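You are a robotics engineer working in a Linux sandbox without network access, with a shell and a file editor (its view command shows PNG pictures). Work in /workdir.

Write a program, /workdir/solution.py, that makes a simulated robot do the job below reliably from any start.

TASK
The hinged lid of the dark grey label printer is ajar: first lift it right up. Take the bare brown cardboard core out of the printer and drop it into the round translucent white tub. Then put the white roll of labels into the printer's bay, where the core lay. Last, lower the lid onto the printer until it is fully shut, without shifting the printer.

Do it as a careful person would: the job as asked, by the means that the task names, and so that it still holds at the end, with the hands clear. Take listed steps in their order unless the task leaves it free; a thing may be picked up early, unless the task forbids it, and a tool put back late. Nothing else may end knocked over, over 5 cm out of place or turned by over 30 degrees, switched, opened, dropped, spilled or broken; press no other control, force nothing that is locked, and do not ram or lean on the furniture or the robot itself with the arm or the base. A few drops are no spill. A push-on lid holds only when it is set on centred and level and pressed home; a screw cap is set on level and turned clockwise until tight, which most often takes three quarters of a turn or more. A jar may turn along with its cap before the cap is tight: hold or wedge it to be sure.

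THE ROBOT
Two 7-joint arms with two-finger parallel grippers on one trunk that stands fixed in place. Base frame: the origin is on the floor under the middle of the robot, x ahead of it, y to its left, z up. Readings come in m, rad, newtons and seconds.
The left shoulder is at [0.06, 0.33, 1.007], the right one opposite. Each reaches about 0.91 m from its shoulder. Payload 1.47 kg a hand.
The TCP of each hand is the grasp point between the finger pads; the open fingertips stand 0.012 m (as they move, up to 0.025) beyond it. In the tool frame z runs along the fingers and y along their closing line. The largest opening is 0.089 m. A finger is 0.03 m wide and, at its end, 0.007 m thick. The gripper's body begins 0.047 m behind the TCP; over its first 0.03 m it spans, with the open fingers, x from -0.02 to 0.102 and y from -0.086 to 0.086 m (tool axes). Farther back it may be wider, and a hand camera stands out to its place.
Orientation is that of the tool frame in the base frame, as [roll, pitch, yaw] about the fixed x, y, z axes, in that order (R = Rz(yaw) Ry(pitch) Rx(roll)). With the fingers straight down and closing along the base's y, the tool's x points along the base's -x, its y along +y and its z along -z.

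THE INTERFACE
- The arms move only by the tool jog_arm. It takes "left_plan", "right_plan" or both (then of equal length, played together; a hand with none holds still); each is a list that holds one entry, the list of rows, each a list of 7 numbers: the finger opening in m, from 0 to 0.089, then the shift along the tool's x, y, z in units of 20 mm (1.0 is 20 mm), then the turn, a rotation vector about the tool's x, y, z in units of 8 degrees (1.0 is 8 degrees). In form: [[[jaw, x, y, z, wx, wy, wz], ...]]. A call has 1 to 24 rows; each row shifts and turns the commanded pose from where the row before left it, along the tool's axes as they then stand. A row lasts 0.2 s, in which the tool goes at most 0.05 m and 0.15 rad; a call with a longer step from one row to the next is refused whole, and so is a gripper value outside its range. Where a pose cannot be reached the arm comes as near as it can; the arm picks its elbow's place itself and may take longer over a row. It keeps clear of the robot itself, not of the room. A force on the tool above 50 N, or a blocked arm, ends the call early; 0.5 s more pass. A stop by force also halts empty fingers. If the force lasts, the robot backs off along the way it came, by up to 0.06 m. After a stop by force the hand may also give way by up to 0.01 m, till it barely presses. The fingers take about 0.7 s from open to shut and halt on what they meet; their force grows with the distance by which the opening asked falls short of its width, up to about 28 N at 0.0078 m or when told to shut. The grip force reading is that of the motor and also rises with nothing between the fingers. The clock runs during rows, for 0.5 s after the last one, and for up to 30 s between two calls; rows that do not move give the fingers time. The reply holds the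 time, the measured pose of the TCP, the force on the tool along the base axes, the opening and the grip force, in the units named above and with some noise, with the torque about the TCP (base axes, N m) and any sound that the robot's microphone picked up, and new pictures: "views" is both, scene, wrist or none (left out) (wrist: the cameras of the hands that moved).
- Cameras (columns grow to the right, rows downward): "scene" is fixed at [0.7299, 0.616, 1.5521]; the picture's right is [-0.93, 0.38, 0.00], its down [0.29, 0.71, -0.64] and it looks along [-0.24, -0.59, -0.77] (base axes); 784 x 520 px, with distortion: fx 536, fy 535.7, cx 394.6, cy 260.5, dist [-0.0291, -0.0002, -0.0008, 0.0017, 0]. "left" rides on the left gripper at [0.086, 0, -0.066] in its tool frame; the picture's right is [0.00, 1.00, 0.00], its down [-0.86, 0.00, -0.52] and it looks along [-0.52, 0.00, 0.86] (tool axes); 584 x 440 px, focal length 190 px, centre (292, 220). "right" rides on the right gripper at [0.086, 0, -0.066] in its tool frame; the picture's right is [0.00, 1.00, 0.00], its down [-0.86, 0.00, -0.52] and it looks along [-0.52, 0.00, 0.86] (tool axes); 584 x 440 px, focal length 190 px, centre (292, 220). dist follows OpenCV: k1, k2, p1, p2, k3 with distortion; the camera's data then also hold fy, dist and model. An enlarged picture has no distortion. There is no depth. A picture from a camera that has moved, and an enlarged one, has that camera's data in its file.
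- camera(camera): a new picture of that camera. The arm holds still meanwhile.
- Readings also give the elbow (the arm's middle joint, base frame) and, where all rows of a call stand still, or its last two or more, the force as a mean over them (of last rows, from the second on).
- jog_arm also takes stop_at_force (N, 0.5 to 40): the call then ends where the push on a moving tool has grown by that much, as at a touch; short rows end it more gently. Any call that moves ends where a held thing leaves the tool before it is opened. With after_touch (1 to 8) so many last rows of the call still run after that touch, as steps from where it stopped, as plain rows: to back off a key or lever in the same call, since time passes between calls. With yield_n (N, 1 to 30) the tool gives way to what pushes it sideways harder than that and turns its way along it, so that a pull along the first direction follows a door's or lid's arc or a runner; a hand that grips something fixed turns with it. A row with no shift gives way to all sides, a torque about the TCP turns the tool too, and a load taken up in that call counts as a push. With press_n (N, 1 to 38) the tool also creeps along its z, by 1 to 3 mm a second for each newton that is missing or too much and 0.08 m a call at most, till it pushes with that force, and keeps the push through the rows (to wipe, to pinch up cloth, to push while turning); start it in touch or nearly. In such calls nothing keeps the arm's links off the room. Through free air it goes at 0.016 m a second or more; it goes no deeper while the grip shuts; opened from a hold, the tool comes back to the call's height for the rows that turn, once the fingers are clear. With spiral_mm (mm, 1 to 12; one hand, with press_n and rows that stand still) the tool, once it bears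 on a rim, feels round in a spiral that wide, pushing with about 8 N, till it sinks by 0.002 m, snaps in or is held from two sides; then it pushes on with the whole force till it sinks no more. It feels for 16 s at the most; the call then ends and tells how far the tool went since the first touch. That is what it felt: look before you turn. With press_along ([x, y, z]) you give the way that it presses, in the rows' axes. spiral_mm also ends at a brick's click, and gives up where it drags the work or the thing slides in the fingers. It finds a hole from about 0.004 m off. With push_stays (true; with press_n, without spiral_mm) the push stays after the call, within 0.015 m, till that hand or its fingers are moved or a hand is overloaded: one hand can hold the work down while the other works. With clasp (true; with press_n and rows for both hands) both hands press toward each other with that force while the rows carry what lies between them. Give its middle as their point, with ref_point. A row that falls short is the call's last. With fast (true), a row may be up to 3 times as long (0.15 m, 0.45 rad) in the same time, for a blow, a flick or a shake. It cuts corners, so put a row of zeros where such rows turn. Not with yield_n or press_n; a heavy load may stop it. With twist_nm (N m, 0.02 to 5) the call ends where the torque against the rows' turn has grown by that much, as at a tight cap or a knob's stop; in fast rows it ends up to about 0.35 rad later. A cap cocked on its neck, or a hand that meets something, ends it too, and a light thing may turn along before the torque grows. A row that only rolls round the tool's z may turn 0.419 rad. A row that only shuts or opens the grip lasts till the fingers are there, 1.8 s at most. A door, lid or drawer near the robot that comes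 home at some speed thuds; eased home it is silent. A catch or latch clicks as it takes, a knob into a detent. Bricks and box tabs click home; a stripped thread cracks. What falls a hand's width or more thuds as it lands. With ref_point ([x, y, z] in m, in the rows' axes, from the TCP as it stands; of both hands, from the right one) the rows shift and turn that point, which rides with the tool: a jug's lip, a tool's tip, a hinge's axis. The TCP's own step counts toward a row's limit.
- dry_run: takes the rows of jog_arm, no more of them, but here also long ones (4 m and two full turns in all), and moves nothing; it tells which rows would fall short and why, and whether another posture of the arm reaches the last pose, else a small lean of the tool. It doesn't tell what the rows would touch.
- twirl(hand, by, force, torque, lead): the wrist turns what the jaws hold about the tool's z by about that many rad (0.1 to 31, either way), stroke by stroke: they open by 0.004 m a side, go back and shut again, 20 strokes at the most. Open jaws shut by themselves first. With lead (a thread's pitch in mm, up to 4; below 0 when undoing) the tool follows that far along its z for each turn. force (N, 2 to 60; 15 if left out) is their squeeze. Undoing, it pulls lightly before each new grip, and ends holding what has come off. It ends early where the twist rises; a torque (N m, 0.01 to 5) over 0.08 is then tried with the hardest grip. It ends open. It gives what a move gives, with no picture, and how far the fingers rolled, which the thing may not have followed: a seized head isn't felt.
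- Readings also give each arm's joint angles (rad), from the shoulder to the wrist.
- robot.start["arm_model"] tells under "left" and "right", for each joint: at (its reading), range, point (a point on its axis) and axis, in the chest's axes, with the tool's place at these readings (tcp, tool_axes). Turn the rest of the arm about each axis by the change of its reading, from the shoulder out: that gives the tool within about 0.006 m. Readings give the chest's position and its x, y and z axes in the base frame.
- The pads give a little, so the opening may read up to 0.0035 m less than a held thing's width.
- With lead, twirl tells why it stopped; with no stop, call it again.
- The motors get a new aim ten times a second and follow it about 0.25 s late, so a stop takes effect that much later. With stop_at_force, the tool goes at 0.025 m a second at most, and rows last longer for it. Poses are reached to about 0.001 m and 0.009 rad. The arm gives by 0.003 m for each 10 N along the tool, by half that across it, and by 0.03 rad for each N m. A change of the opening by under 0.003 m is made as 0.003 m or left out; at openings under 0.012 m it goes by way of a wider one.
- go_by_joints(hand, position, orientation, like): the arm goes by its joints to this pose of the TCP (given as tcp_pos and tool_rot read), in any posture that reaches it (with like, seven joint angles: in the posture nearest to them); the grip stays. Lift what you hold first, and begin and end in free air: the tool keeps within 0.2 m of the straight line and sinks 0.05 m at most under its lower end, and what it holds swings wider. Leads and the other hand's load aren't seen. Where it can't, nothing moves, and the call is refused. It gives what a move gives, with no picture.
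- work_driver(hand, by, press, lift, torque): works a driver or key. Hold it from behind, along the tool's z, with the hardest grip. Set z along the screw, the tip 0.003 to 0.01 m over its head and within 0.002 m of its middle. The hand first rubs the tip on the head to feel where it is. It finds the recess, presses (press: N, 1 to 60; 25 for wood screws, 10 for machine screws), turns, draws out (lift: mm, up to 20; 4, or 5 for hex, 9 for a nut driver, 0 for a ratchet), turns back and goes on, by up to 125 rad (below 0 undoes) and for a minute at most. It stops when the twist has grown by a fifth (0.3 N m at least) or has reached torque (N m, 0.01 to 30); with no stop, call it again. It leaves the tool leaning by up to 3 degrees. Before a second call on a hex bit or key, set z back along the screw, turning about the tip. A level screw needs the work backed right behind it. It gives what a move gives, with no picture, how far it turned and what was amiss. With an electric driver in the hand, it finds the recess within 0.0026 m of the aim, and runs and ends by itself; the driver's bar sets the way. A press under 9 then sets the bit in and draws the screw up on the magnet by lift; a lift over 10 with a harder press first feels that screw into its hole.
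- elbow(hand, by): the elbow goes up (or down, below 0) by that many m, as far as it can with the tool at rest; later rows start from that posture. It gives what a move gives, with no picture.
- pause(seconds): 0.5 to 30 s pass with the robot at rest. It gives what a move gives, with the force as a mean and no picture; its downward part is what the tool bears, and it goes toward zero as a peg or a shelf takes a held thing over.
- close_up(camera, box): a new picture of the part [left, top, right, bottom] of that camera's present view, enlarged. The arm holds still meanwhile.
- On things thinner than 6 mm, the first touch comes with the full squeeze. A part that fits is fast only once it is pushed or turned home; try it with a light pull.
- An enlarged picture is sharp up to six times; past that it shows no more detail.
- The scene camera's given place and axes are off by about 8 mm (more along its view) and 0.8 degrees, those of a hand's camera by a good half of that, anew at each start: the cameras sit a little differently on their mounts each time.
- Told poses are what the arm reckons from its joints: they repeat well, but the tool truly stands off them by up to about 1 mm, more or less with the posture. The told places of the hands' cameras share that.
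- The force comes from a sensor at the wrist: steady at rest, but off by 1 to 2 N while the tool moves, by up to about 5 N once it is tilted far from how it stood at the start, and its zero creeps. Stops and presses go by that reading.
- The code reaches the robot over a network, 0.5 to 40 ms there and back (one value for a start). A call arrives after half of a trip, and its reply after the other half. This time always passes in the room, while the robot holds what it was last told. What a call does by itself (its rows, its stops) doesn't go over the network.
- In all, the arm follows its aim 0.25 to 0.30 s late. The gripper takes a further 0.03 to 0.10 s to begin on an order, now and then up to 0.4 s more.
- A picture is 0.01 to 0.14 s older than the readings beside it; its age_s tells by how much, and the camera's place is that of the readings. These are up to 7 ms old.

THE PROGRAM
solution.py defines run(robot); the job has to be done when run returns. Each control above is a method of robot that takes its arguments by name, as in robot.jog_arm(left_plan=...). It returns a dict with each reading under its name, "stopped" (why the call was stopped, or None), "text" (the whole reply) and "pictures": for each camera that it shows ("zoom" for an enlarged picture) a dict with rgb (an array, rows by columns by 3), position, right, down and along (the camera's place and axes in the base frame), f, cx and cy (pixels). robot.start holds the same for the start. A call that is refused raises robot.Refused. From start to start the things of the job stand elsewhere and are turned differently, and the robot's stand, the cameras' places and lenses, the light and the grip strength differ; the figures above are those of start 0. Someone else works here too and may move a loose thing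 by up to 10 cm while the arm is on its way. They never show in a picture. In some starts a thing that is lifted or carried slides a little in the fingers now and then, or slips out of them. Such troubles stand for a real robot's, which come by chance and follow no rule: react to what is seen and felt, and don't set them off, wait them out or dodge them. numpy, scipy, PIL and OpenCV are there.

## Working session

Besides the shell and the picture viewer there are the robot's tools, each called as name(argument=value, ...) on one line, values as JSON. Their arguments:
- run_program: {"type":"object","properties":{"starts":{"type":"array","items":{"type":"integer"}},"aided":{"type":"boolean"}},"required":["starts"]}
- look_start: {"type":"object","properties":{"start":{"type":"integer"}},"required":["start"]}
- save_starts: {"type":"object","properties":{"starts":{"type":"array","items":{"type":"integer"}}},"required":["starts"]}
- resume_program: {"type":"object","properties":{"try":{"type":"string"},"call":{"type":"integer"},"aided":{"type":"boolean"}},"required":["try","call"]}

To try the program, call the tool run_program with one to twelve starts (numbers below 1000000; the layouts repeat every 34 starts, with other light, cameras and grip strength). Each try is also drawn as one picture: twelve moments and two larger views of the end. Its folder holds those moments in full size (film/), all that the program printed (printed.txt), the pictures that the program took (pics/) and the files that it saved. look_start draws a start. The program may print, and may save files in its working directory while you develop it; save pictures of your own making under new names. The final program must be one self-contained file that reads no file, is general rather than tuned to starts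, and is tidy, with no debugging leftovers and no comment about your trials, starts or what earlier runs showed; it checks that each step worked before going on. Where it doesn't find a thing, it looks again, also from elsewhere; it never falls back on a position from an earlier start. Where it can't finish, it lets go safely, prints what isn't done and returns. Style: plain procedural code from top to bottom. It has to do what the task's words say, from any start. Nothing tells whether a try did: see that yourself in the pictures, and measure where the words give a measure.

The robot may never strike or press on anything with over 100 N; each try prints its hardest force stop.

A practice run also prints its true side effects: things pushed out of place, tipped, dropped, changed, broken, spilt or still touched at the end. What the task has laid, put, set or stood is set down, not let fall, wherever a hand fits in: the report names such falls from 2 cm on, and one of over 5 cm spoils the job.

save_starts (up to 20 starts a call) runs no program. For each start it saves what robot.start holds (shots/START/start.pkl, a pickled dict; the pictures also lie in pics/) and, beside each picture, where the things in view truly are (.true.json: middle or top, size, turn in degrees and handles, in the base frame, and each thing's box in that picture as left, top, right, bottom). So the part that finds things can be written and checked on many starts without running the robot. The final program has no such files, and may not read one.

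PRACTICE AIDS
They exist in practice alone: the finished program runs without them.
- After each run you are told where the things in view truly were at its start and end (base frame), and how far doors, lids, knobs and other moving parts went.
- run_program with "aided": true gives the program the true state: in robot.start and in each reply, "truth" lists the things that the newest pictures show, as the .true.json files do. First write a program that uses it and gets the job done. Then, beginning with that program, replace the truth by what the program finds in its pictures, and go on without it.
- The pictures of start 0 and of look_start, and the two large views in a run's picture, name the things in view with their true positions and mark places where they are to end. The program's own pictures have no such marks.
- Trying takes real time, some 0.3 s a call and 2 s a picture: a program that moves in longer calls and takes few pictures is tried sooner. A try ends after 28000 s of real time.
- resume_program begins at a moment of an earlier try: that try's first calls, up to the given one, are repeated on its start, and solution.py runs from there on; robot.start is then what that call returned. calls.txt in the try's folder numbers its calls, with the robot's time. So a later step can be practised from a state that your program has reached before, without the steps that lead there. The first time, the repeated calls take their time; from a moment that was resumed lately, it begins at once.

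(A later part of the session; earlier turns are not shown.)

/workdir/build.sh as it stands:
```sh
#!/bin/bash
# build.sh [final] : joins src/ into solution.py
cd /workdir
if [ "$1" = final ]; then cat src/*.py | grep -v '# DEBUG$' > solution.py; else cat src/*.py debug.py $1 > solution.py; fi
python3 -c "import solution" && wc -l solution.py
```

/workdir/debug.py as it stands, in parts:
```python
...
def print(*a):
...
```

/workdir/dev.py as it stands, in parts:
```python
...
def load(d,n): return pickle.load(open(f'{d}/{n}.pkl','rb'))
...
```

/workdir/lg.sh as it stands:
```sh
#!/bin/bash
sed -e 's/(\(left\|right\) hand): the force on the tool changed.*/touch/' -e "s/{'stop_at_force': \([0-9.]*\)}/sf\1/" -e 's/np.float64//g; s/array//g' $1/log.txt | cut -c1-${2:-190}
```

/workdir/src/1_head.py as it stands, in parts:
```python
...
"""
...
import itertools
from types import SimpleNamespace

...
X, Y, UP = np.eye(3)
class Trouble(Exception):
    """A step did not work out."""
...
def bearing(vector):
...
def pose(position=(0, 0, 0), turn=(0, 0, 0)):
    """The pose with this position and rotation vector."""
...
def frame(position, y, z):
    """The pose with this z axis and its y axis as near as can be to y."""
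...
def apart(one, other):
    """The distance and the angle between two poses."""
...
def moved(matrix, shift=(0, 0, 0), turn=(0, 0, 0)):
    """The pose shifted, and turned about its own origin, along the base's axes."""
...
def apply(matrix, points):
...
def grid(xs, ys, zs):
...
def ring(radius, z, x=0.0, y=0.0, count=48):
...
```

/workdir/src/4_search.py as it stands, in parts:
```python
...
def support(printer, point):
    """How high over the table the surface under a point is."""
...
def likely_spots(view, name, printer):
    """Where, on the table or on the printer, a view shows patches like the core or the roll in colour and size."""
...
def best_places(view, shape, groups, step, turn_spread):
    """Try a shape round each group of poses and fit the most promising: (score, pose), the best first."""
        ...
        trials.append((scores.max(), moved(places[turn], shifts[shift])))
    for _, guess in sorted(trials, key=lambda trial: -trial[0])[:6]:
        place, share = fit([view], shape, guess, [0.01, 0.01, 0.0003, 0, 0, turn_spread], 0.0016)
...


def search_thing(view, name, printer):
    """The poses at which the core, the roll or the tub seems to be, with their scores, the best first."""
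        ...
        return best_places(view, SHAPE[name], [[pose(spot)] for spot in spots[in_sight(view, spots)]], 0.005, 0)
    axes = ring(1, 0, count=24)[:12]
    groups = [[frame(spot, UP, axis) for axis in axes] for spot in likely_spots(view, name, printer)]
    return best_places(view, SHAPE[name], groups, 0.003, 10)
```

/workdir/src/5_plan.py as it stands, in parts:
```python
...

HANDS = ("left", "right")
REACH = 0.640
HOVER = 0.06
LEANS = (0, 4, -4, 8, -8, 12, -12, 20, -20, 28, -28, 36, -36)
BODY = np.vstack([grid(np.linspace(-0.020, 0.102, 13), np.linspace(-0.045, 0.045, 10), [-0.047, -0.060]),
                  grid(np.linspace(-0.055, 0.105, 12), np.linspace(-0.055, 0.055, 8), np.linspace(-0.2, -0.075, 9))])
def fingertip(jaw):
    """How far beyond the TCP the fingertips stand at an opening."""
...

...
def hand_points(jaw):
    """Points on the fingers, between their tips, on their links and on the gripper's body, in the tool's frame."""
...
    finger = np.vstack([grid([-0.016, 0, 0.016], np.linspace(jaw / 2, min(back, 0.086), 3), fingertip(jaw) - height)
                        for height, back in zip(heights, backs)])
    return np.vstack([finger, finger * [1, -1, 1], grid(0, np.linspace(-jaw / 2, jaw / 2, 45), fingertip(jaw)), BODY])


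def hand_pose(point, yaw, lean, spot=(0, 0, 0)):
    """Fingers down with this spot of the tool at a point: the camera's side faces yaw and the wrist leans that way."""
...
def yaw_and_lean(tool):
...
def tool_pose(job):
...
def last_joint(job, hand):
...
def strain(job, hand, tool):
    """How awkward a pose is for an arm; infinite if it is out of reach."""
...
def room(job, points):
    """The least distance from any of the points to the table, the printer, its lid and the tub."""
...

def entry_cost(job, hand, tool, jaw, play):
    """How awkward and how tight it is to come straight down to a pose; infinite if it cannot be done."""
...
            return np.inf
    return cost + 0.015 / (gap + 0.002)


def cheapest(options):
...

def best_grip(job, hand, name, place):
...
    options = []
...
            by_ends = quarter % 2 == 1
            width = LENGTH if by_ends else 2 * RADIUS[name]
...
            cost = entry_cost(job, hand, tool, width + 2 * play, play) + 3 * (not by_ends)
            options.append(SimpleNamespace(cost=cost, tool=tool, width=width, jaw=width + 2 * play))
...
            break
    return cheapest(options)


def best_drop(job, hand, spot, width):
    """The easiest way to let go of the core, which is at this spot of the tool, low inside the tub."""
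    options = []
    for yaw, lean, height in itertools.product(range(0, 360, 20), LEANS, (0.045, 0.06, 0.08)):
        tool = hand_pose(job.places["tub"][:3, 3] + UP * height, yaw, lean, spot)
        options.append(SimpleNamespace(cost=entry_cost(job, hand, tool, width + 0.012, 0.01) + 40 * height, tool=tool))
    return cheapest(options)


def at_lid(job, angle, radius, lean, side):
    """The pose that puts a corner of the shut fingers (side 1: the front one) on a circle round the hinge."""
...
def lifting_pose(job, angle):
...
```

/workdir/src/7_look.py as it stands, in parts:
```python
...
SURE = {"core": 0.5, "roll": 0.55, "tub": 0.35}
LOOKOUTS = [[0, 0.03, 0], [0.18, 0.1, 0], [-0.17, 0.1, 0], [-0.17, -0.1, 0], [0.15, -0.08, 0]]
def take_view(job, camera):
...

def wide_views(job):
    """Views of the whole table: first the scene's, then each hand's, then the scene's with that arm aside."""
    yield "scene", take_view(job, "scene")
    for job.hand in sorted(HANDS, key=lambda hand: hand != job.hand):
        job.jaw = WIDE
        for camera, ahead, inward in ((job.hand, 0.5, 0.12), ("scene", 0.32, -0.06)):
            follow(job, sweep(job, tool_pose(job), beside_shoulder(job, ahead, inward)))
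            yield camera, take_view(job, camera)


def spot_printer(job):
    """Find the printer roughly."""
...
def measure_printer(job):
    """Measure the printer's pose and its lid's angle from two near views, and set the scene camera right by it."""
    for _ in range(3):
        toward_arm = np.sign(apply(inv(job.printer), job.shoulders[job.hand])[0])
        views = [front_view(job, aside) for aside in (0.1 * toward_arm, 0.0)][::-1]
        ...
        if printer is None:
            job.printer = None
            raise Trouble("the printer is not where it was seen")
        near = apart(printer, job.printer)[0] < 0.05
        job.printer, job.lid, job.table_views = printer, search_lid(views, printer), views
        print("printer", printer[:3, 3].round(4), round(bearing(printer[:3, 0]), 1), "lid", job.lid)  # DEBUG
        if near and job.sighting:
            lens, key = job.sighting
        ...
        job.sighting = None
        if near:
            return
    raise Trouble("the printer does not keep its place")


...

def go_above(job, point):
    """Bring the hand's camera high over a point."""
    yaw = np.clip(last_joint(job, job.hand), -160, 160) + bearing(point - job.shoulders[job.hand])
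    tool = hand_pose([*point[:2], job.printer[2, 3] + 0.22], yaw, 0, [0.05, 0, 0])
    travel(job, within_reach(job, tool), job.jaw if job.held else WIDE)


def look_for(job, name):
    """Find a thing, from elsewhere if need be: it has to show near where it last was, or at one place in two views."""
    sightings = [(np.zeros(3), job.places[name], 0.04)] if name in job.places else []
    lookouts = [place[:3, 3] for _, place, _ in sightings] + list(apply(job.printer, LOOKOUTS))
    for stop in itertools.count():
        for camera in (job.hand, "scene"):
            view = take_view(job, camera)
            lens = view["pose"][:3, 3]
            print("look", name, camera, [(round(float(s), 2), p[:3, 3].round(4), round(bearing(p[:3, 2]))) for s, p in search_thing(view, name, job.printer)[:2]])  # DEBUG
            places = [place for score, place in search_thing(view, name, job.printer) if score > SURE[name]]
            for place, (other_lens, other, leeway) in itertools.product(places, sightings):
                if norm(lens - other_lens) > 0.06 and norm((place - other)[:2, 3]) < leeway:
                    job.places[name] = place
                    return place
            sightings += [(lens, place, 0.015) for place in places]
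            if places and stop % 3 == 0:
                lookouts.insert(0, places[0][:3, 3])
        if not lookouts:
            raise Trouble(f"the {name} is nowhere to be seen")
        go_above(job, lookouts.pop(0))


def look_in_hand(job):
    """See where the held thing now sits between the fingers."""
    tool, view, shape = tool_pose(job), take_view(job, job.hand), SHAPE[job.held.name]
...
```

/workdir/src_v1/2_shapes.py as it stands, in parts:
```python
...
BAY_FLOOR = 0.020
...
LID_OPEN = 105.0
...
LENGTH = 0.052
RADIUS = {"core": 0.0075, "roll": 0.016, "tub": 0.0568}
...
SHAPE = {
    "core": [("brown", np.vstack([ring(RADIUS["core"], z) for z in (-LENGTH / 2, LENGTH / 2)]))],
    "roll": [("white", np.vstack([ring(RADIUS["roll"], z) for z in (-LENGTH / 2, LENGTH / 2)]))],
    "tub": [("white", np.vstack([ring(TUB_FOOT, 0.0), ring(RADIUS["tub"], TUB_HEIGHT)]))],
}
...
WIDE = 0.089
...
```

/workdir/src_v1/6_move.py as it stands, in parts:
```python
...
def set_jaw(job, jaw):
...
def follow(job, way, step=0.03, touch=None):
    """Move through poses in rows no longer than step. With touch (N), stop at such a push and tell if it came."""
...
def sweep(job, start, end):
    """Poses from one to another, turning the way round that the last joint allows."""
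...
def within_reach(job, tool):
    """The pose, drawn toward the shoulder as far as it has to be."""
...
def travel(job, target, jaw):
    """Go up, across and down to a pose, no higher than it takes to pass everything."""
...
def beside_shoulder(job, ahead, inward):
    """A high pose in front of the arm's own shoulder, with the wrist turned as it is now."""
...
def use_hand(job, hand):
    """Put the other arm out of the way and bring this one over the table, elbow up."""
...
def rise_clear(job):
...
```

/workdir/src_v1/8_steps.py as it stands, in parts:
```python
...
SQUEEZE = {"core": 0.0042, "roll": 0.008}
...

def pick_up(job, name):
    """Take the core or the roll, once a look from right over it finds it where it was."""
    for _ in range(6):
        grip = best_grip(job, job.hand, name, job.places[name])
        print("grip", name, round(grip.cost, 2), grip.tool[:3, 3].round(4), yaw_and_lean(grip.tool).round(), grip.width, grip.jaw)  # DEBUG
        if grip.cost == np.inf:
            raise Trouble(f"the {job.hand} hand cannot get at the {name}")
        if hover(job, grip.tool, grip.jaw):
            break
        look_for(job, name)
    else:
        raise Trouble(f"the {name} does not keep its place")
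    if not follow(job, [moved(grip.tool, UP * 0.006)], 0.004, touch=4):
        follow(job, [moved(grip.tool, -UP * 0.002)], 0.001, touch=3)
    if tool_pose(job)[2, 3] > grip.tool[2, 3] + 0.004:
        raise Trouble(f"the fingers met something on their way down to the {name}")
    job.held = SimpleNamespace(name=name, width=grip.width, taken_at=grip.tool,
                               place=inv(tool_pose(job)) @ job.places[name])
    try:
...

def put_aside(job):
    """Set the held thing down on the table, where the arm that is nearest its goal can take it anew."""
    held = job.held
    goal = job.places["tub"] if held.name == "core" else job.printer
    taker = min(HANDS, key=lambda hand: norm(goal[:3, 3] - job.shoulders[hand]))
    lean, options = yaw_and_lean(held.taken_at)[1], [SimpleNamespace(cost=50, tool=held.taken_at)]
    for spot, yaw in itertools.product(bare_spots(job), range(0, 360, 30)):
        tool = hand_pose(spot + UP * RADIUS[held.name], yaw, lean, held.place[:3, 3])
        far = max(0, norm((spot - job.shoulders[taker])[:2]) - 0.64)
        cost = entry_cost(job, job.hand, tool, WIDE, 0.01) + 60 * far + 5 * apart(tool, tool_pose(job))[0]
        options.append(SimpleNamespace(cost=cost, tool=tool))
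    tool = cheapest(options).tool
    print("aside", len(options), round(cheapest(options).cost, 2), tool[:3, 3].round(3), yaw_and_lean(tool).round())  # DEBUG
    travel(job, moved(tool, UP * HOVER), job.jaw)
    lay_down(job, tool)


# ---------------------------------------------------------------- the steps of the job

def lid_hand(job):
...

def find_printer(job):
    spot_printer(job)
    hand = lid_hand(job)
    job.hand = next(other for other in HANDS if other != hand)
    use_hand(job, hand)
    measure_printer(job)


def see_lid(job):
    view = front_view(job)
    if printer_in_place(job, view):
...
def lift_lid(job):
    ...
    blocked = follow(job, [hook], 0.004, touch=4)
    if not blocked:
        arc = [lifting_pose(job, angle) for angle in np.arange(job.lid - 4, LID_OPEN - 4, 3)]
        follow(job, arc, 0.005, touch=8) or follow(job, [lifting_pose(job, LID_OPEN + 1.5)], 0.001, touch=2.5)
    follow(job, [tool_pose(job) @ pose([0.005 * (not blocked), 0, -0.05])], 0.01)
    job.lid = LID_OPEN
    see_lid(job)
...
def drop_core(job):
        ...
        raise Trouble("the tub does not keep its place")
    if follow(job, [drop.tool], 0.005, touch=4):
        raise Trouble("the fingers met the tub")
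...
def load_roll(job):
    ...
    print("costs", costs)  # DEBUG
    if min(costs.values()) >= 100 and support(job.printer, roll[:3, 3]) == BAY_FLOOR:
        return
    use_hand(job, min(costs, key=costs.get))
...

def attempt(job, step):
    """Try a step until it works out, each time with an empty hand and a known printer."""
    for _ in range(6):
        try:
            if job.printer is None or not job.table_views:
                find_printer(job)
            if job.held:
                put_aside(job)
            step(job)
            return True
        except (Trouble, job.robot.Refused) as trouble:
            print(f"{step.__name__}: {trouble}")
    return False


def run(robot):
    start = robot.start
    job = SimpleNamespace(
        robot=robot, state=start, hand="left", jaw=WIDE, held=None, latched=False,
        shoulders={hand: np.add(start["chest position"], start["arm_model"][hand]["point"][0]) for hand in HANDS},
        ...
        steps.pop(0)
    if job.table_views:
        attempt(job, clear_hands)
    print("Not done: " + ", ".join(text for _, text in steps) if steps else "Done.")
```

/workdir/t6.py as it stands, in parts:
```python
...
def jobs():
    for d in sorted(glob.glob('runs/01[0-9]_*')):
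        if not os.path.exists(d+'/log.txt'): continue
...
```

View /workdir/v/a.png

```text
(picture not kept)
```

```bash
cd /workdir && cat > ed.py <<'EOF'
def sub(f,a,b):
    f='/workdir/src/'+f; s=open(f).read(); assert s.count(a)==1,(f,a,s.count(a)); open(f,'w').write(s.replace(a,b))
def func(f,name,new):
    import re
    f='/workdir/src/'+f; s=open(f).read()
    m=re.search(r'^def %s\(.*?\n\n\n'%name,s,re.S|re.M); assert m,name
    open(f,'w').write(s[:m.start()]+(new.strip('\n')+'\n\n\n' if new else '')+s[m.end():])
EOF
python3 - <<'EOF'
from ed import *
func('5_plan.py','hand_points','''
@functools.cache
def hand_points(jaw):
    """Points on the fingers, between their tips, on their links and on the gripper's body, in the tool's frame."""
    heights = np.arange(0, 0.086, 0.002)
    backs = np.interp(heights, [0, 0.007, 0.042, 0.058, 0.066], [0.0065, 0.013, 0.015, 0.031, 0.050]) + jaw / 2
    finger = np.vstack([grid([-0.016, 0, 0.016], np.linspace(jaw / 2, min(back, 0.086), 3), fingertip(jaw) - height)
                        for height, back in zip(heights, backs)])
    return np.vstack([finger, finger * [1, -1, 1], grid(0, np.linspace(-jaw / 2, jaw / 2, 45), fingertip(jaw)), BODY])
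''')
sub('1_head.py','import itertools\n','import functools\nimport itertools\n')
func('5_plan.py','entry_cost','''
def entry_cost(job, hand, tool, jaw, play):
    """How awkward and how tight it is to come straight down to a pose; infinite if it cannot be done."""
    cost, gap = 0.0, play
    for rise in (0, HOVER / 2, HOVER):
        cost = max(cost, strain(job, hand, moved(tool, UP * rise)))
        gap = min(gap, room(job, apply(tool, hand_points(jaw)) + UP * rise))
        if cost == np.inf or gap < -0.001:
            return np.inf
    return cost + 0.015 / (gap + 0.002)
''')
func('5_plan.py','best_grip','''
def best_grip(job, hand, name, place):
    """The easiest way to hold the core or the roll: by its ends, else across, else off centre or with a tilted hand."""
    options = []
    for tilt, aside in itertools.product((0, 6, -6, 12, -12, 18, -18), (0, 0.009, -0.009)):
        for quarter, lean, play in itertools.product(range(0, 4, 2 if tilt else 1), LEANS, (0.003, 0.012)):
            by_ends = quarter % 2 == 1
            width = LENGTH if by_ends else 2 * RADIUS[name]
            past_axis = (0.5 - abs(tilt) / 75) * RADIUS[name] - 0.004 * by_ends
            tool = hand_pose(place[:3, 3], bearing(place[:3, 2]) + 90 * quarter, lean)
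            tool = tool @ pose(turn=X * tilt) @ pose([aside, 0, past_axis - fingertip(width)])
            cost = entry_cost(job, hand, tool, width + 2 * play, play) + 3 * (not by_ends)
            options.append(SimpleNamespace(cost=cost, tool=tool, width=width, jaw=width + 2 * play))
        if cheapest(options).cost < 10:
            break
    return cheapest(options)
''')
EOF
python3 --version; cat > t9.py <<'EOF'
import os; os.environ['OMP_NUM_THREADS']='1'; os.environ['OPENBLAS_NUM_THREADS']='1'
from t8 import *
from multiprocessing import Pool
job=mkjob(1)
def row(v): return '%6.3f '%v+' | '.join(''.join(code(job,'core',u,v,yaw,BAY_FLOOR) for u in (-.023,-.015,-.007,0,.007,.015,.023)) for yaw in (0,15,40))
if __name__=='__main__':
    for s,u,v,yaw in [(0,-23,8,-5),(1,-18,4,1),(7,-16,18,-2),(8,-22,-10,0),(9,10,37,2),(10,-19,12,0),(11,-1,-1,-1),(12,23,-9,0),(18,-13,5,19)]:
        j=mkjob(s); p=j.printer@frame([u/1e3,v/1e3,.0275],UP,[np.cos(np.radians(yaw)),np.sin(np.radians(yaw)),0]); t=time.time()
        G=[best_grip(j,h,'core',p) for h in HANDS]
        print(s,u,v,yaw,[(round(g.cost,1),g.width,yaw_and_lean(g.tool).round(),np.degrees(g.tool[2,1]).round()) for g in G if g.cost<99],round(time.time()-t,1))
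    with Pool() as P: print('\n'.join(P.map(row,[-.037,-.03,-.01,-.005,0,.01,.03,.037])))
EOF
time python3 t9.py | sed 's/np.float64//g;s/array//g'
```

```text
Python 3.13.15
0 -23 8 -5 [((7.4), 0.015, ([-140.,    0.]), (0.0)), ((8.5), 0.015, ([40.,  0.]), (0.0))] 0.2
1 -18 4 1 [((10.1), 0.015, ([-134.,    0.]), (-6.0)), ((10.4), 0.015, ([46., -0.]), (6.0))] 2.1
7 -16 18 -2 [((8.2), 0.015, ([43., -0.]), (-6.0)), ((7.8), 0.015, ([43., -0.]), (-6.0))] 0.6
8 -22 -10 0 [((10.3), 0.015, ([-135.,   -0.]), (-12.0)), ((10.6), 0.015, ([45.,  0.]), (12.0))] 2.0
9 10 37 2 [] 2.0
10 -19 12 0 [((11.7), 0.015, ([-135.,   -0.]), (0.0)), ((12.0), 0.015, ([45., -0.]), (0.0))] 2.1
11 -1 -1 -1 [((6.1), 0.052, ([134.,   4.]), (0.0)), ((5.3), 0.052, ([134.,   4.]), (0.0))] 0.2
12 23 -9 0 [((10.3), 0.015, ([-135.,   -0.]), (-12.0)), ((11.0), 0.015, ([45.,  0.]), (12.0))] 2.0
18 -13 5 19 [((9.7), 0.015, ([-117.,   12.]), (-6.0)), ((9.1), 0.015, ([ 63., -12.]), (6.0))] 0.9
-0.037 ####### |         |        
-0.030 ###e### | ####### |        
-0.010 aaaeaaa | aaaaaaa | aaaaaaa
-0.005 aaaeaaa | aaaeeaa | #aaaaaa
 0.000 aaaeaaa | aaaeaaa | aaaaaaa
 0.010 aaaeaaa | aaaeaaa | #aaaaaa
 0.030 ###e### | ####### |        
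 0.037 ###e### |         |        
real	1m47.544s
user	3m18.837s
sys	0m0.187s
```

```bash
cd /workdir && ./lg.sh runs/014_start44 130 | awk '/^look roll/{c++} /^costs/&&c{exit} c>=1' | paste -sd' ' | sed 's/   view/\nview/g' | cut -c1-200; ./lg.sh runs/014_start45 130 | awk '/^LET GO core/{c++} c>=1' | grep -v '^   view' | head -14
```

```text
look roll right [(0.2, ([ 0.3918, -0.2764,  0.7661]), 134), (0.17, ([ 0.3486, -0.1111,  0.7661]), -2)] 
view 23 scene look roll scene [(0.84, ([0.6687, 0.3231, 0.7661]), 125), (0.24, ([ 0.6004, -0.2395,  0.7661]), 60)]    r t129.6 n21  [0.534, 0.1559, 0.9711] [70. -0.] F [-0.5, -0.1, 0.3] w 0.0887 g 0.1
view 24 right look roll right [(0.24, ([0.3144, 0.1816, 0.7661]), 13), (0.2, ([0.3445, 0.0679, 0.7661]), 136)] 
view 25 scene look roll scene [(0.85, ([0.6687, 0.3231, 0.7661]), 125), (0.13, ([0.4975, 0.2476, 0.7661]), 46)]    r t133.6 n13  [0.5996, -0.0039, 0.9698] [59. -0.] F [-0.2, 0.2, 0.0] w 0.0887 g 0.1 j
view 26 right look roll right [(0.2, ([ 0.5896, -0.2311,  0.7661]), 66), (0.18, ([ 0.3387, -0.024 ,  0.7661]), 16)] 
view 27 scene look roll scene [(0.83, ([0.6687, 0.3231, 0.7661]), 125), (0.36, ([ 0.5983, -0.2459,  0.7661]), 47)]    r t136.7 n9  [0.5907, 0.093, 0.9704] [71.  0.] F [-0.3, -0.1, 0.0] w 0.0887 g 0.2 
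view 28 right look roll right [(0.21, ([0.356 , 0.1472, 0.7661]), 7), (0.2, ([ 0.5934, -0.2585,  0.7661]), 59)] 
view 29 scene look roll scene [(0.83, ([0.6687, 0.3231, 0.7661]), 125), (0.12, ([0.4975, 0.2476, 0.7661]), 46)]    r t139.7 n8  [0.5387, 0.1497, 0.9699] [81. -0.] F [0.0, -0.1, 0.2] w 0.0887 g 0.0 j3 
view 30 right look roll right [(0.29, ([0.3014, 0.0446, 0.7661]), 137), (0.23, ([ 0.6122, -0.2673,  0.7661]), 63)] 
view 31 scene look roll scene [(0.84, ([0.6687, 0.3232, 0.7661]), 126), (0.22, ([ 0.5726, -0.1305,  0.7661]), 91)]    r t144.4 n17  [0.4429, -0.0795, 0.9694] [75. -0.] F [0.0, 0.1, 0.1] w 0.0887 g 0.0
view 32 right look roll right [(0.3, ([ 0.54  , -0.1296,  0.7661]), 40), (0.11, ([ 0.6398, -0.1758,  0.7661]), 106)] 
view 33 scene look roll scene [(0.84, ([0.6687, 0.3231, 0.7661]), 125), (0.24, ([ 0.6   , -0.2395,  0.7661]), 59)]    r t148.6 n14  [0.571, -0.2152, 0.9708] [58.  0.] F [0.0, 0.1, 0.2] w 0.0887 g 0.0 
view 34 right look roll right [(0.21, ([ 0.5454, -0.1339,  0.7661]), 40), (0.2, ([ 0.3063, -0.0025,  0.7661]), 65)] 
view 35 scene look roll scene [(0.83, ([0.6687, 0.3231, 0.7661]), 125), (0.24, ([ 0.6005, -0.2397,  0.7661]), 58)]    r t154.9 n24  [0.5449, 0.1474, 0.97] [94.  0.] F [0.0, -0.1, 0.4] w 0.0887 g 0.1 j
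view 36 right look roll right [(0.28, ([0.6757, 0.3254, 0.7661]), 119), (0.23, ([ 0.6165, -0.2672,  0.7661]), 62)] 
view 37 scene look roll scene [(0.84, ([0.6687, 0.3232, 0.7661]), 125), (0.26, ([ 0.567 , -0.1115,  0.7661]), 165)]    r t159.5 n16  [0.6751, -0.0398, 0.97] [78. -0.] F [0.0, 0.0, 0.0] w 0.0887 g 0.1 
view 38 right look roll right [(0.2, ([ 0.5712, -0.2336,  0.7661]), 59), (0.11, ([ 0.5543, -0.1255,  0.7661]), 41)] 
view 39 scene look roll scene [(0.84, ([0.6687, 0.3231, 0.7661]), 125), (0.23, ([ 0.6001, -0.2393,  0.7661]), 59)] load_roll: the roll is nowhere to be seen 
view 40 right look roll right [(0.19, ([ 0.5722, -0.2332,  0.7661]), 57), (0.11, ([ 0.555 , -0.1254,  0.7661]), 39)] 
view 41 scene look roll scene [(0.83, ([0.6687, 0.3231, 0.7661]), 125), (0.23, ([ 0.6001, -0.2391,  0.7661]), 60)]    r t164.9 n16  [0.5459, 0.1442, 0.97] [103.  -0.] F [0.0, 0.1, 0.2] w 0.0887 g 0.0 
view 42 right look roll right [(0.48, ([0.674 , 0.3256, 0.7661]), 125), (0.24, ([1.0127, 0.1741, 0.7661]), 34)] 
view 43 scene look roll scene [(0.84, ([0.6687, 0.3232, 0.7661]), 125), (0.12, ([0.4975, 0.2476, 0.7661]), 46)]    r t168.8 n13  [0.6281, -0.0105, 0.9712] [93.  0.] F [0.0, 0.2, 0.2] w 0.0887 g 0.1 j3
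view 44 right look roll right [(0.22, ([ 0.548 , -0.1244,  0.7661]), 41), (0.13, ([0.5863, 0.0837, 0.8411]), 45)] 
view 45 scene look roll scene [(0.84, ([0.6687, 0.3231, 0.7661]), 125), (0.29, ([ 0.6016, -0.2375,  0.7661]), 67)]    r t172.1 n9  [0.6015, 0.081, 0.9698] [105.  -0.] F [-0.1, 0.1, 0.3] w 0.0887 g 0.1
view 46 right look roll right [(0.22, ([ 0.6052, -0.2527,  0.7661]), 60), (0.16, ([0.5658, 0.0829, 0.7661]), 45)] 
view 47 scene look roll scene [(0.84, ([0.6687, 0.3231, 0.7661]), 125), (0.21, ([ 0.5463, -0.1174,  0.7661]), 44)]    r t175.1 n8  [0.55, 0.1426, 0.9703] [115.  -0.] F [0.0, -0.1, 0.4] w 0.0887 g 0.0 
view 48 right look roll right [(0.84, ([0.674 , 0.3257, 0.7662]), 125), (0.24, ([ 0.6235, -0.2576,  0.7661]), 74)]
LET GO core at 0.017 -> [-1. -1. 27.] yaw -1.0 z [0.77, 0.785]
   r t75.3 n2  [0.6183, -0.022, 0.8799] [131.   0.] F [-0.2, 0.2, 0.1] w 0.0475 g 0.0 j3 -0.003 j7 -1.782 
drop_core: the core is not in the fingers
look core right [(0.88, ([0.6459, 0.0188, 0.7778]), 44), (0.06, ([0.9638, 0.1061, 0.7579]), 115)]
look core scene [(0.55, ([0.6409, 0.0141, 0.7778]), 45), (0.46, ([0.5648, 0.2697, 0.7578]), 49)]
look tub right [(0.67, ([ 0.5373, -0.1457,  0.7501]), 0), (0.06, ([1.1401, 0.1348, 0.7504]), 0)]
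costs {'left': (106.53642035236257), 'right': (104.30629854879398)}
grip core inf [0.6409 0.0141 0.7991] [45.  0.] 0.015 0.020999999999999998
drop_core: the right hand cannot get at the core
look core right [(0.88, ([0.6459, 0.0188, 0.7778]), 44), (0.02, ([0.5293, 0.0375, 0.7579]), 131)]
look tub right [(0.7, ([ 0.5373, -0.1457,  0.7501]), 0), (0.07, ([ 0.3736, -0.2116,  0.7504]), 0)]
costs {'left': (11.894686828579866), 'right': (8.942255688528178)}
grip core 4.64 [0.6448 0.0199 0.8003] [134.   4.] 0.052 0.057999999999999996
   r t90.1 n6  [0.6449, 0.0198, 0.8604] [134.   4.] F [-0.1, -0.3, 0.0] w 0.0578 g 0.0 j3 -0.009 j7 -1.754 
```

```bash
cd /workdir && for d in runs/009* runs/01[012]*; do echo -n "${d#runs/} "; grep -h '^in hand\|^rest\|not in the f' $d/log.txt | sed 's/in hand \(\[[^]]*\]\).*/\1/; s/.*the \(core\|roll\) is not.*/SLIP-\1/; s/0\.0/.0/g; s/  */ /g' | head -5 | paste -sd' '; done; for d in 009_start0 010_start4 011_start9 011_start11 012_start40; do ./lg.sh runs/$d 175 | grep '^   [lr] t' | grep -B3 -m1 'held thing' | sed 's/F \[[^]]*\]//; s/j3 .* j7 [-0-9.]*//'; echo; done
```

```text
009_start0 
010_start1 
010_start2 [-.0005 -.0002 .0015] [ .001 -.0004 .0003] rest [-.0003 .0003 .0003]
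010_start3 [-.0012 -.0004 .0009] [-.0016 -0. .0019] rest [ .0007 -.0007 -.0011]
010_start4 [-.0011 -.0011 .0022] SLIP-core [-.0016 .0001 .002 ] rest [ 0. -0. -.0021] [-.0011 .0002 .0016]
010_start5 [-.0008 -.0004 .002 ] [-.0005 -.0004 .0027] rest [ .0005 -.0004 -.0012]
010_start6 [ .0019 .0001 -.0012] [-.0007 -.0003 .001 ] rest [ .0009 -.0002 -.0005]
011_start1 [-.0017 -.0006 .0019] SLIP-roll [-.0002 .0004 .0047] rest [ .0001 -.0002 .0001]
011_start10 [-.0021 0. .0031] [-.0005 -.0002 .0008] rest [ .0007 -.0003 -.0002]
011_start11 [-.001 0. .0012] SLIP-core [-.0008 .0005 .0016] [ .0005 .0006 -0. ] rest [-0. .0006 .0008]
011_start12 [-.0006 -.0002 .0012] [-.0003 .0003 .0012] rest [ .0007 -0. .0028]
011_start13 [-.0015 -0. .0011] [.0002 .0005 .0005] rest [.0005 .0001 .0001]
011_start7 [-.0003 -.0003 .0014] [ .0001 .0006 -.0005] rest [.0004 .0004 .0007]
011_start8 [-.0025 .0001 .0022] [-.0017 .0004 .0008] rest [ .0001 -0. -.0002]
011_start9 SLIP-core [-.0016 .0003 .0029] [-.0004 .0001 .001 ] rest [ .0007 -0. -.0003]
012_start14 [-.0005 .0003 .0015] [ .0009 -.0002 .0018] rest [.0002 .0003 .0012]
012_start15 [-.0002 -.0004 .001 ] [-.0009 .0001 .0012] rest [ .0001 .0004 -.0006]
012_start16 [-.002 -.0001 .0026] [-.0012 -.0001 .0014] rest [ .0005 .0001 -.0006]
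012_start17 [.0003 .0004 .0006] [ .0005 -.0005 -.0004] rest [ .0002 .0007 -.0001]
012_start18 [-.0016 -.0006 .0023] [-.0005 -.0003 .0012] rest [-.0003 .0001 -.0012]
012_start19 [-.0022 .0002 .0021] [-.0022 .0001 .0019] rest [ .0004 -.0008 -.0008]
012_start34 [-.0014 .0007 .0019] SLIP-core SLIP-core SLIP-core SLIP-core
012_start36 [-.0021 .0004 .0012] [-.0005 -.0005 .0013] rest [ .0002 .0005 -.001 ]
012_start37 [.0002 .0004 .0005] [-.0021 -.0004 .0008] rest [ .0005 .0002 -.0004]
012_start38 [-0. -.0001 -.0002] [-.0006 -.0001 .0005] rest [ 0. -.0005 .0004]
012_start39 [-.0021 .0001 .0022] [.0004 .0005 .0044] rest [ .0002 -.0004 .0008]
012_start40 [-.0012 -.0001 .0017] SLIP-roll [-.0001 .0005 .0001] rest [ .0004 -.0006 .0005]


   r t55.2 n15 sf4 [0.6445, 0.0195, 0.8053] [135.   4.]  w 0.0578 g 0.1  
   r t57.6 n9 sf3 [0.6451, 0.0192, 0.7984] [135.   4.]  w 0.0578 g 0.0  
   r t59.0 n3  [0.645, 0.0193, 0.7987] [135.   4.]  w 0.0512 g 14.6  
   r t60.5 n8  [0.6452, 0.0194, 0.8482] [135.   4.]  w 0.0479 g 0.1  ['stopped in row 6 (right hand): the held thing left the tool; the com

   r t64.9 n9 sf3 [0.6464, 0.0174, 0.7978] [135.  -0.]  w 0.058 g 0.1  
   r t66.3 n3  [0.6463, 0.0174, 0.7979] [135.  -0.]  w 0.0515 g 8.2  
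   r t68.5 n8  [0.6464, 0.0176, 0.8598] [135.  -0.]  w 0.0515 g 8.8  
   r t72.1 n18  [0.6372, 0.003, 0.9046] [134.  -0.]  w 0.0481 g 0.1  ['stopped in row 5 (right hand): the held thing left the tool; the comm

   l t133.6 n8 sf3 [0.689, 0.2994, 0.7817] [22. -0.]  w 0.0759 g 0.1  
   l t135.2 n3  [0.689, 0.2994, 0.782] [22. -0.]  w 0.0521 g 20.1  
   l t137.3 n8  [0.6892, 0.2995, 0.8442] [22.  0.]  w 0.0521 g 20.0  
   l t140.5 n22  [0.6667, 0.1471, 0.8727] [83.  0.]  w 0.044 g 0.0  ['stopped in row 12 (left hand): the held thing left the tool; the comm
grep: runs/009_start0/log.txt: No such file or directory
sed: can't read runs/009_start0/log.txt: No such file or directory
```

```bash
cd /workdir && python3 - <<'EOF'
from ed import *
# standing things
sub('4_search.py','''    axes = ring(1, 0, count=24)[:12]
    groups = [[frame(spot, UP, axis) for axis in axes] for spot in likely_spots(view, name, printer)]
    return best_places(view, SHAPE[name], groups, 0.003, 10)
''','''    spots = likely_spots(view, name, printer)
    lying = [[frame(spot, UP, axis) for axis in ring(1, 0, count=24)[:12]] for spot in spots]
    standing = [[pose(spot + UP * (LENGTH / 2 - RADIUS[name]))] for spot in spots]
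    return best_places(view, SHAPE[name], lying + standing, 0.003, 10)
''')
sub('4_search.py','key=lambda trial: -trial[0])[:6]','key=lambda trial: -trial[0])[:8]')
sub('5_plan.py','def best_grip(job','''def stands(place):
    return abs(place[2, 2]) > 0.7


def best_grip(job''')
func('5_plan.py','best_grip','''
def best_grip(job, hand, name, place):
    """The easiest way to hold the core or the roll: by its ends, else across, else off centre or with a tilted hand."""
    options = []
    for tilt, aside in itertools.product((0, 6, -6, 12, -12, 18, -18), (0, 0.009, -0.009)):
        turns = range(0, 360, 180 if tilt else 30 if stands(place) else 90)
        for turn, lean, play in itertools.product(turns, LEANS, (0.003, 0.012)):
            by_ends = turn % 180 == 90 and not stands(place)
            width = LENGTH if by_ends else 2 * RADIUS[name]
            past_middle = (0.5 - abs(tilt) / 75) * RADIUS[name] - 0.004 * by_ends
            tool = hand_pose(place[:3, 3], bearing(place[:3, 2]) + turn, lean)
            tool = tool @ pose(turn=X * tilt) @ pose([aside, 0, past_middle - fingertip(width)])
            cost = entry_cost(job, hand, tool, width + 2 * play, play) + 3 * (not by_ends)
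            options.append(SimpleNamespace(cost=cost, tool=tool, width=width, jaw=width + 2 * play))
        if cheapest(options).cost < 10:
            break
    return cheapest(options)
''')
func('5_plan.py','best_drop','''
def best_drop(job, hand, spot, width):
    """The easiest way to let go of the core, which is at this spot of the tool, low inside the tub."""
    options = []
    for yaw, lean, height in itertools.product(range(0, 360, 20), LEANS, (0.045, 0.06, 0.08)):
        tool = hand_pose(job.places["tub"][:3, 3] + UP * height, yaw, lean, spot)
        cost = entry_cost(job, hand, tool, width + 0.012, 0.01) + 40 * height
        options.append(SimpleNamespace(cost=cost, tool=tool, jaw=job.jaw))
    return cheapest(options)
''')
# looking
func('7_look.py','wide_views','''
def wide_views(job):
    """Views of the whole table: first the scene's, then each hand's, then the scene's with that arm aside."""
    yield "scene", take_view(job, "scene")
    for hand in (job.hand, OTHER[job.hand]):
        job.hand, job.jaw = hand, WIDE
        for camera, ahead, inward in ((hand, 0.5, 0.12), ("scene", 0.32, -0.06)):
            follow(job, sweep(job, tool_pose(job), beside_shoulder(job, ahead, inward)))
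            yield camera, take_view(job, camera)
''')
sub('5_plan.py','HANDS = ("left", "right")\n','HANDS = ("left", "right")\nOTHER = {"left": "right", "right": "left"}\n')
sub('7_look.py','''    for _ in range(3):
        toward_arm''','''    job.measured = False
    for _ in range(3):
        toward_arm''')
sub('7_look.py','''            job.printer = None
''','')
sub('7_look.py','''        near = apart(printer, job.printer)[0] < 0.05
''','''        job.measured = apart(printer, job.printer)[0] < 0.05
''')
sub('7_look.py','if near and job.sighting','if job.measured and job.sighting')
sub('7_look.py','        if near:\n','        if job.measured:\n')
func('7_look.py','go_above','''
def go_above(job, point):
    """Bring the hand's camera high over a point, or as near as it gets, looking away from the shoulder."""
    yaw = np.copysign(160, last_joint(job, job.hand)) + bearing(point - job.shoulders[job.hand])
    tool = hand_pose([*point[:2], job.printer[2, 3] + 0.22], yaw, 0, [0.07, 0, 0])
    travel(job, within_reach(job, tool), job.jaw if job.held else WIDE)
''')
func('7_look.py','look_for','''
def look_for(job, name):
    """Find a thing, from elsewhere if need be: it has to show near where it last was, or at one place in two views."""
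    last, sightings = job.places.get(name), []
    lookouts = ([] if last is None else [last[:3, 3]]) + list(apply(job.printer, LOOKOUTS))
    for stop in itertools.count():
        for camera in (job.hand, "scene"):
            view = take_view(job, camera)
            lens = view["pose"][:3, 3]
            print("look", name, camera, [(round(float(s), 2), p[:3, 3].round(4), "up" if stands(p) else round(bearing(p[:3, 2]))) for s, p in search_thing(view, name, job.printer)[:2]])  # DEBUG
            places = [place for score, place in search_thing(view, name, job.printer) if score > SURE[name]]
            for place in places:
                alike = [(other_lens, other) for other_lens, other in sightings
                         if norm(lens - other_lens) > 0.06 and apart(place, other)[0] < 0.015]
                if alike or (last is not None and norm((place - last)[:2, 3]) < 0.04):
                    _, job.places[name] = min([(lens, place), *alike], key=lambda seen: norm(seen[0] - place[:3, 3]))
                    return job.places[name]
            sightings += [(lens, place) for place in places]
            if places and stop % 3 == 0:
                lookouts.insert(0, places[0][:3, 3])
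        if not lookouts:
            raise Trouble(f"the {name} is nowhere to be seen")
        go_above(job, lookouts.pop(0))
''')
# steps
func('8_steps.py','hover','''
def close_in(job, name, plan):
    """Go over the pose that plan gives for a thing, and plan anew until a look from there finds it where it was."""
    steady = False
    for _ in range(6):
        choice, place = plan(), job.places[name]
        print("plan", name, round(choice.cost, 2), choice.tool[:3, 3].round(4), yaw_and_lean(choice.tool).round(), round(np.degrees(choice.tool[2, 1])), round(choice.jaw, 3))  # DEBUG
        if choice.cost == np.inf:
            raise Trouble(f"the {job.hand} hand cannot get at the {name}")
        above = moved(choice.tool, UP * HOVER)
        distance, angle = apart(tool_pose(job), above)
        if distance < 0.015 and angle < 10 and choice.jaw == job.jaw:
            follow(job, [above])
        else:
            travel(job, above, choice.jaw)
        if steady:
            return choice
        steady = apart(place, look_for(job, name))[0] < 0.008
    raise Trouble(f"the {name} does not keep its place")
''')
func('8_steps.py','pick_up','''
def pick_up(job, name):
    """Take the core or the roll and lift it."""
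    grip = close_in(job, name, lambda: best_grip(job, job.hand, name, job.places[name]))
    try:
        if not follow(job, [moved(grip.tool, UP * 0.006)], 0.004, touch=3):
            follow(job, [moved(grip.tool, -UP * 0.002)], 0.001, touch=3)
        if tool_pose(job)[2, 3] > grip.tool[2, 3] + 0.005:
            raise Trouble(f"the fingers met something on their way down to the {name}")
        job.held = SimpleNamespace(name=name, width=grip.width, taken_at=grip.tool,
                                   place=inv(tool_pose(job)) @ job.places[name])
        set_jaw(job, grip.width - SQUEEZE[name])
    except Trouble:
        set_jaw(job, grip.jaw)
        raise
    finally:
        follow(job, [moved(grip.tool, UP * HOVER)], 0.01)
''')
func('8_steps.py','put_aside','''
def put_aside(job):
    """Lay the held thing on the table, where the arm that is nearest its goal can take it anew; else put it back."""
    held = job.held
    goal = job.places["tub"] if held.name == "core" else job.printer
    taker = min(HANDS, key=lambda hand: norm(goal[:3, 3] - job.shoulders[hand]))
    lean = -60 if stands(held.taken_at @ held.place) else yaw_and_lean(held.taken_at)[1]
    lowest = apply(hand_pose(np.zeros(3), 0, lean, held.place[:3, 3]) @ held.place, SHAPE[held.name][0][1])[:, 2].min()
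    options = [SimpleNamespace(cost=50, tool=held.taken_at)]
    for spot, yaw in itertools.product(bare_spots(job), range(0, 360, 30)):
        tool = hand_pose(spot - UP * lowest, yaw, lean, held.place[:3, 3])
        far = max(0, norm((spot - job.shoulders[taker])[:2]) - 0.64)
        cost = entry_cost(job, job.hand, tool, WIDE, 0.01) + 60 * far + 5 * apart(tool, tool_pose(job))[0]
        options.append(SimpleNamespace(cost=cost, tool=tool))
    tool = cheapest(options).tool
    print("aside", len(options), round(cheapest(options).cost, 2), tool[:3, 3].round(3), yaw_and_lean(tool).round())  # DEBUG
    travel(job, moved(tool, UP * HOVER), job.jaw)
    lay_down(job, tool)
''')
func('8_steps.py','find_printer','''
def find_printer(job):
    if job.printer is not None:
        rise_clear(job)
    spot_printer(job)
    hand = lid_hand(job)
    job.hand = OTHER[hand]
    use_hand(job, hand)
    measure_printer(job)
''')
sub('8_steps.py','''    if not blocked:
        arc = [lifting_pose(job, angle) for angle in np.arange(job.lid - 4, LID_OPEN - 4, 3)]
        follow(job, arc, 0.005, touch=8) or follow(job, [lifting_pose(job, LID_OPEN + 1.5)], 0.001, touch=2.5)
''','''    arc = [lifting_pose(job, angle) for angle in np.arange(job.lid - 4, LID_OPEN - 4, 3)]
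    if not blocked and not follow(job, arc, 0.005, touch=8):
        follow(job, [lifting_pose(job, LID_OPEN + 1.5)], 0.001, touch=2.5)
''')
s=open('src/8_steps.py').read()
a=s.index('    for _ in range(6):\n        drop = best_drop'); b=s.index('    if follow(job, [drop.tool]')
open('src/8_steps.py','w').write(s[:a]+'    drop = close_in(job, "tub", lambda: best_drop(job, job.hand, job.held.place[:3, 3], job.held.width))\n'+s[b:])
sub('8_steps.py','''    if min(costs.values()) >= 100 and support(job.printer, roll[:3, 3]) == BAY_FLOOR:
''','''    if support(job.printer, roll[:3, 3]) == BAY_FLOOR and (min(costs.values()) >= 100 or job.tries_left < 3):
''')
func('8_steps.py','attempt','''
def attempt(job, step):
    """Try a step until it works out, each time with an empty hand and a known printer."""
    job.tries_left = 8
    while job.tries_left:
        try:
            if job.held:
                put_aside(job)
            if not job.measured:
                find_printer(job)
            step(job)
            return True
        except (Trouble, job.robot.Refused) as trouble:
            print(f"{step.__name__}: {trouble}")
            job.tries_left -= 1
    return False
''')
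sub('8_steps.py','held=None, latched=False,','held=None, measured=False, latched=False, tries_left=0,')
sub('8_steps.py','    if job.table_views:\n        attempt','    if job.measured or job.held:\n        attempt')
EOF
./build.sh x_slip.py; sed -i 's/runs\/01\[0-9\]_\*/runs\/01[1-4]_*/' t6.py; python3 t6.py; cat > t7.py <<'EOF'
from dev import *
R=pickle.load(open('v/cands.pkl','rb'))
import collections
B=collections.defaultdict(list)
for r in R: B[r['d'],r['n']].append(r)
for k,L in B.items():
    if L[0]['name']!='tub' and stands(L[0]['p']) and L[0]['sc']>.5: print(k,L[0]['name'],L[0]['cam'],[(round(float(r['sc']),2),r['p'][:3,3].round(3).tolist(),bool(stands(r['p']))) for r in L[:2]])
EOF
python3 t7.py | awk '!s[$1 $4]++'
```

```text
1037 solution.py
855
('runs/014_start34', 35) roll left [(0.63, [0.707, 0.148, 0.778], True), (0.51, [0.71, 0.138, 0.768], False)]
('runs/014_start34', 58) roll scene [(0.59, [0.707, 0.15, 0.778], True), (0.59, [0.711, 0.14, 0.768], False)]
```

```bash
cd /workdir && ./build.sh x_slip.py
```

```text
1037 solution.py
```

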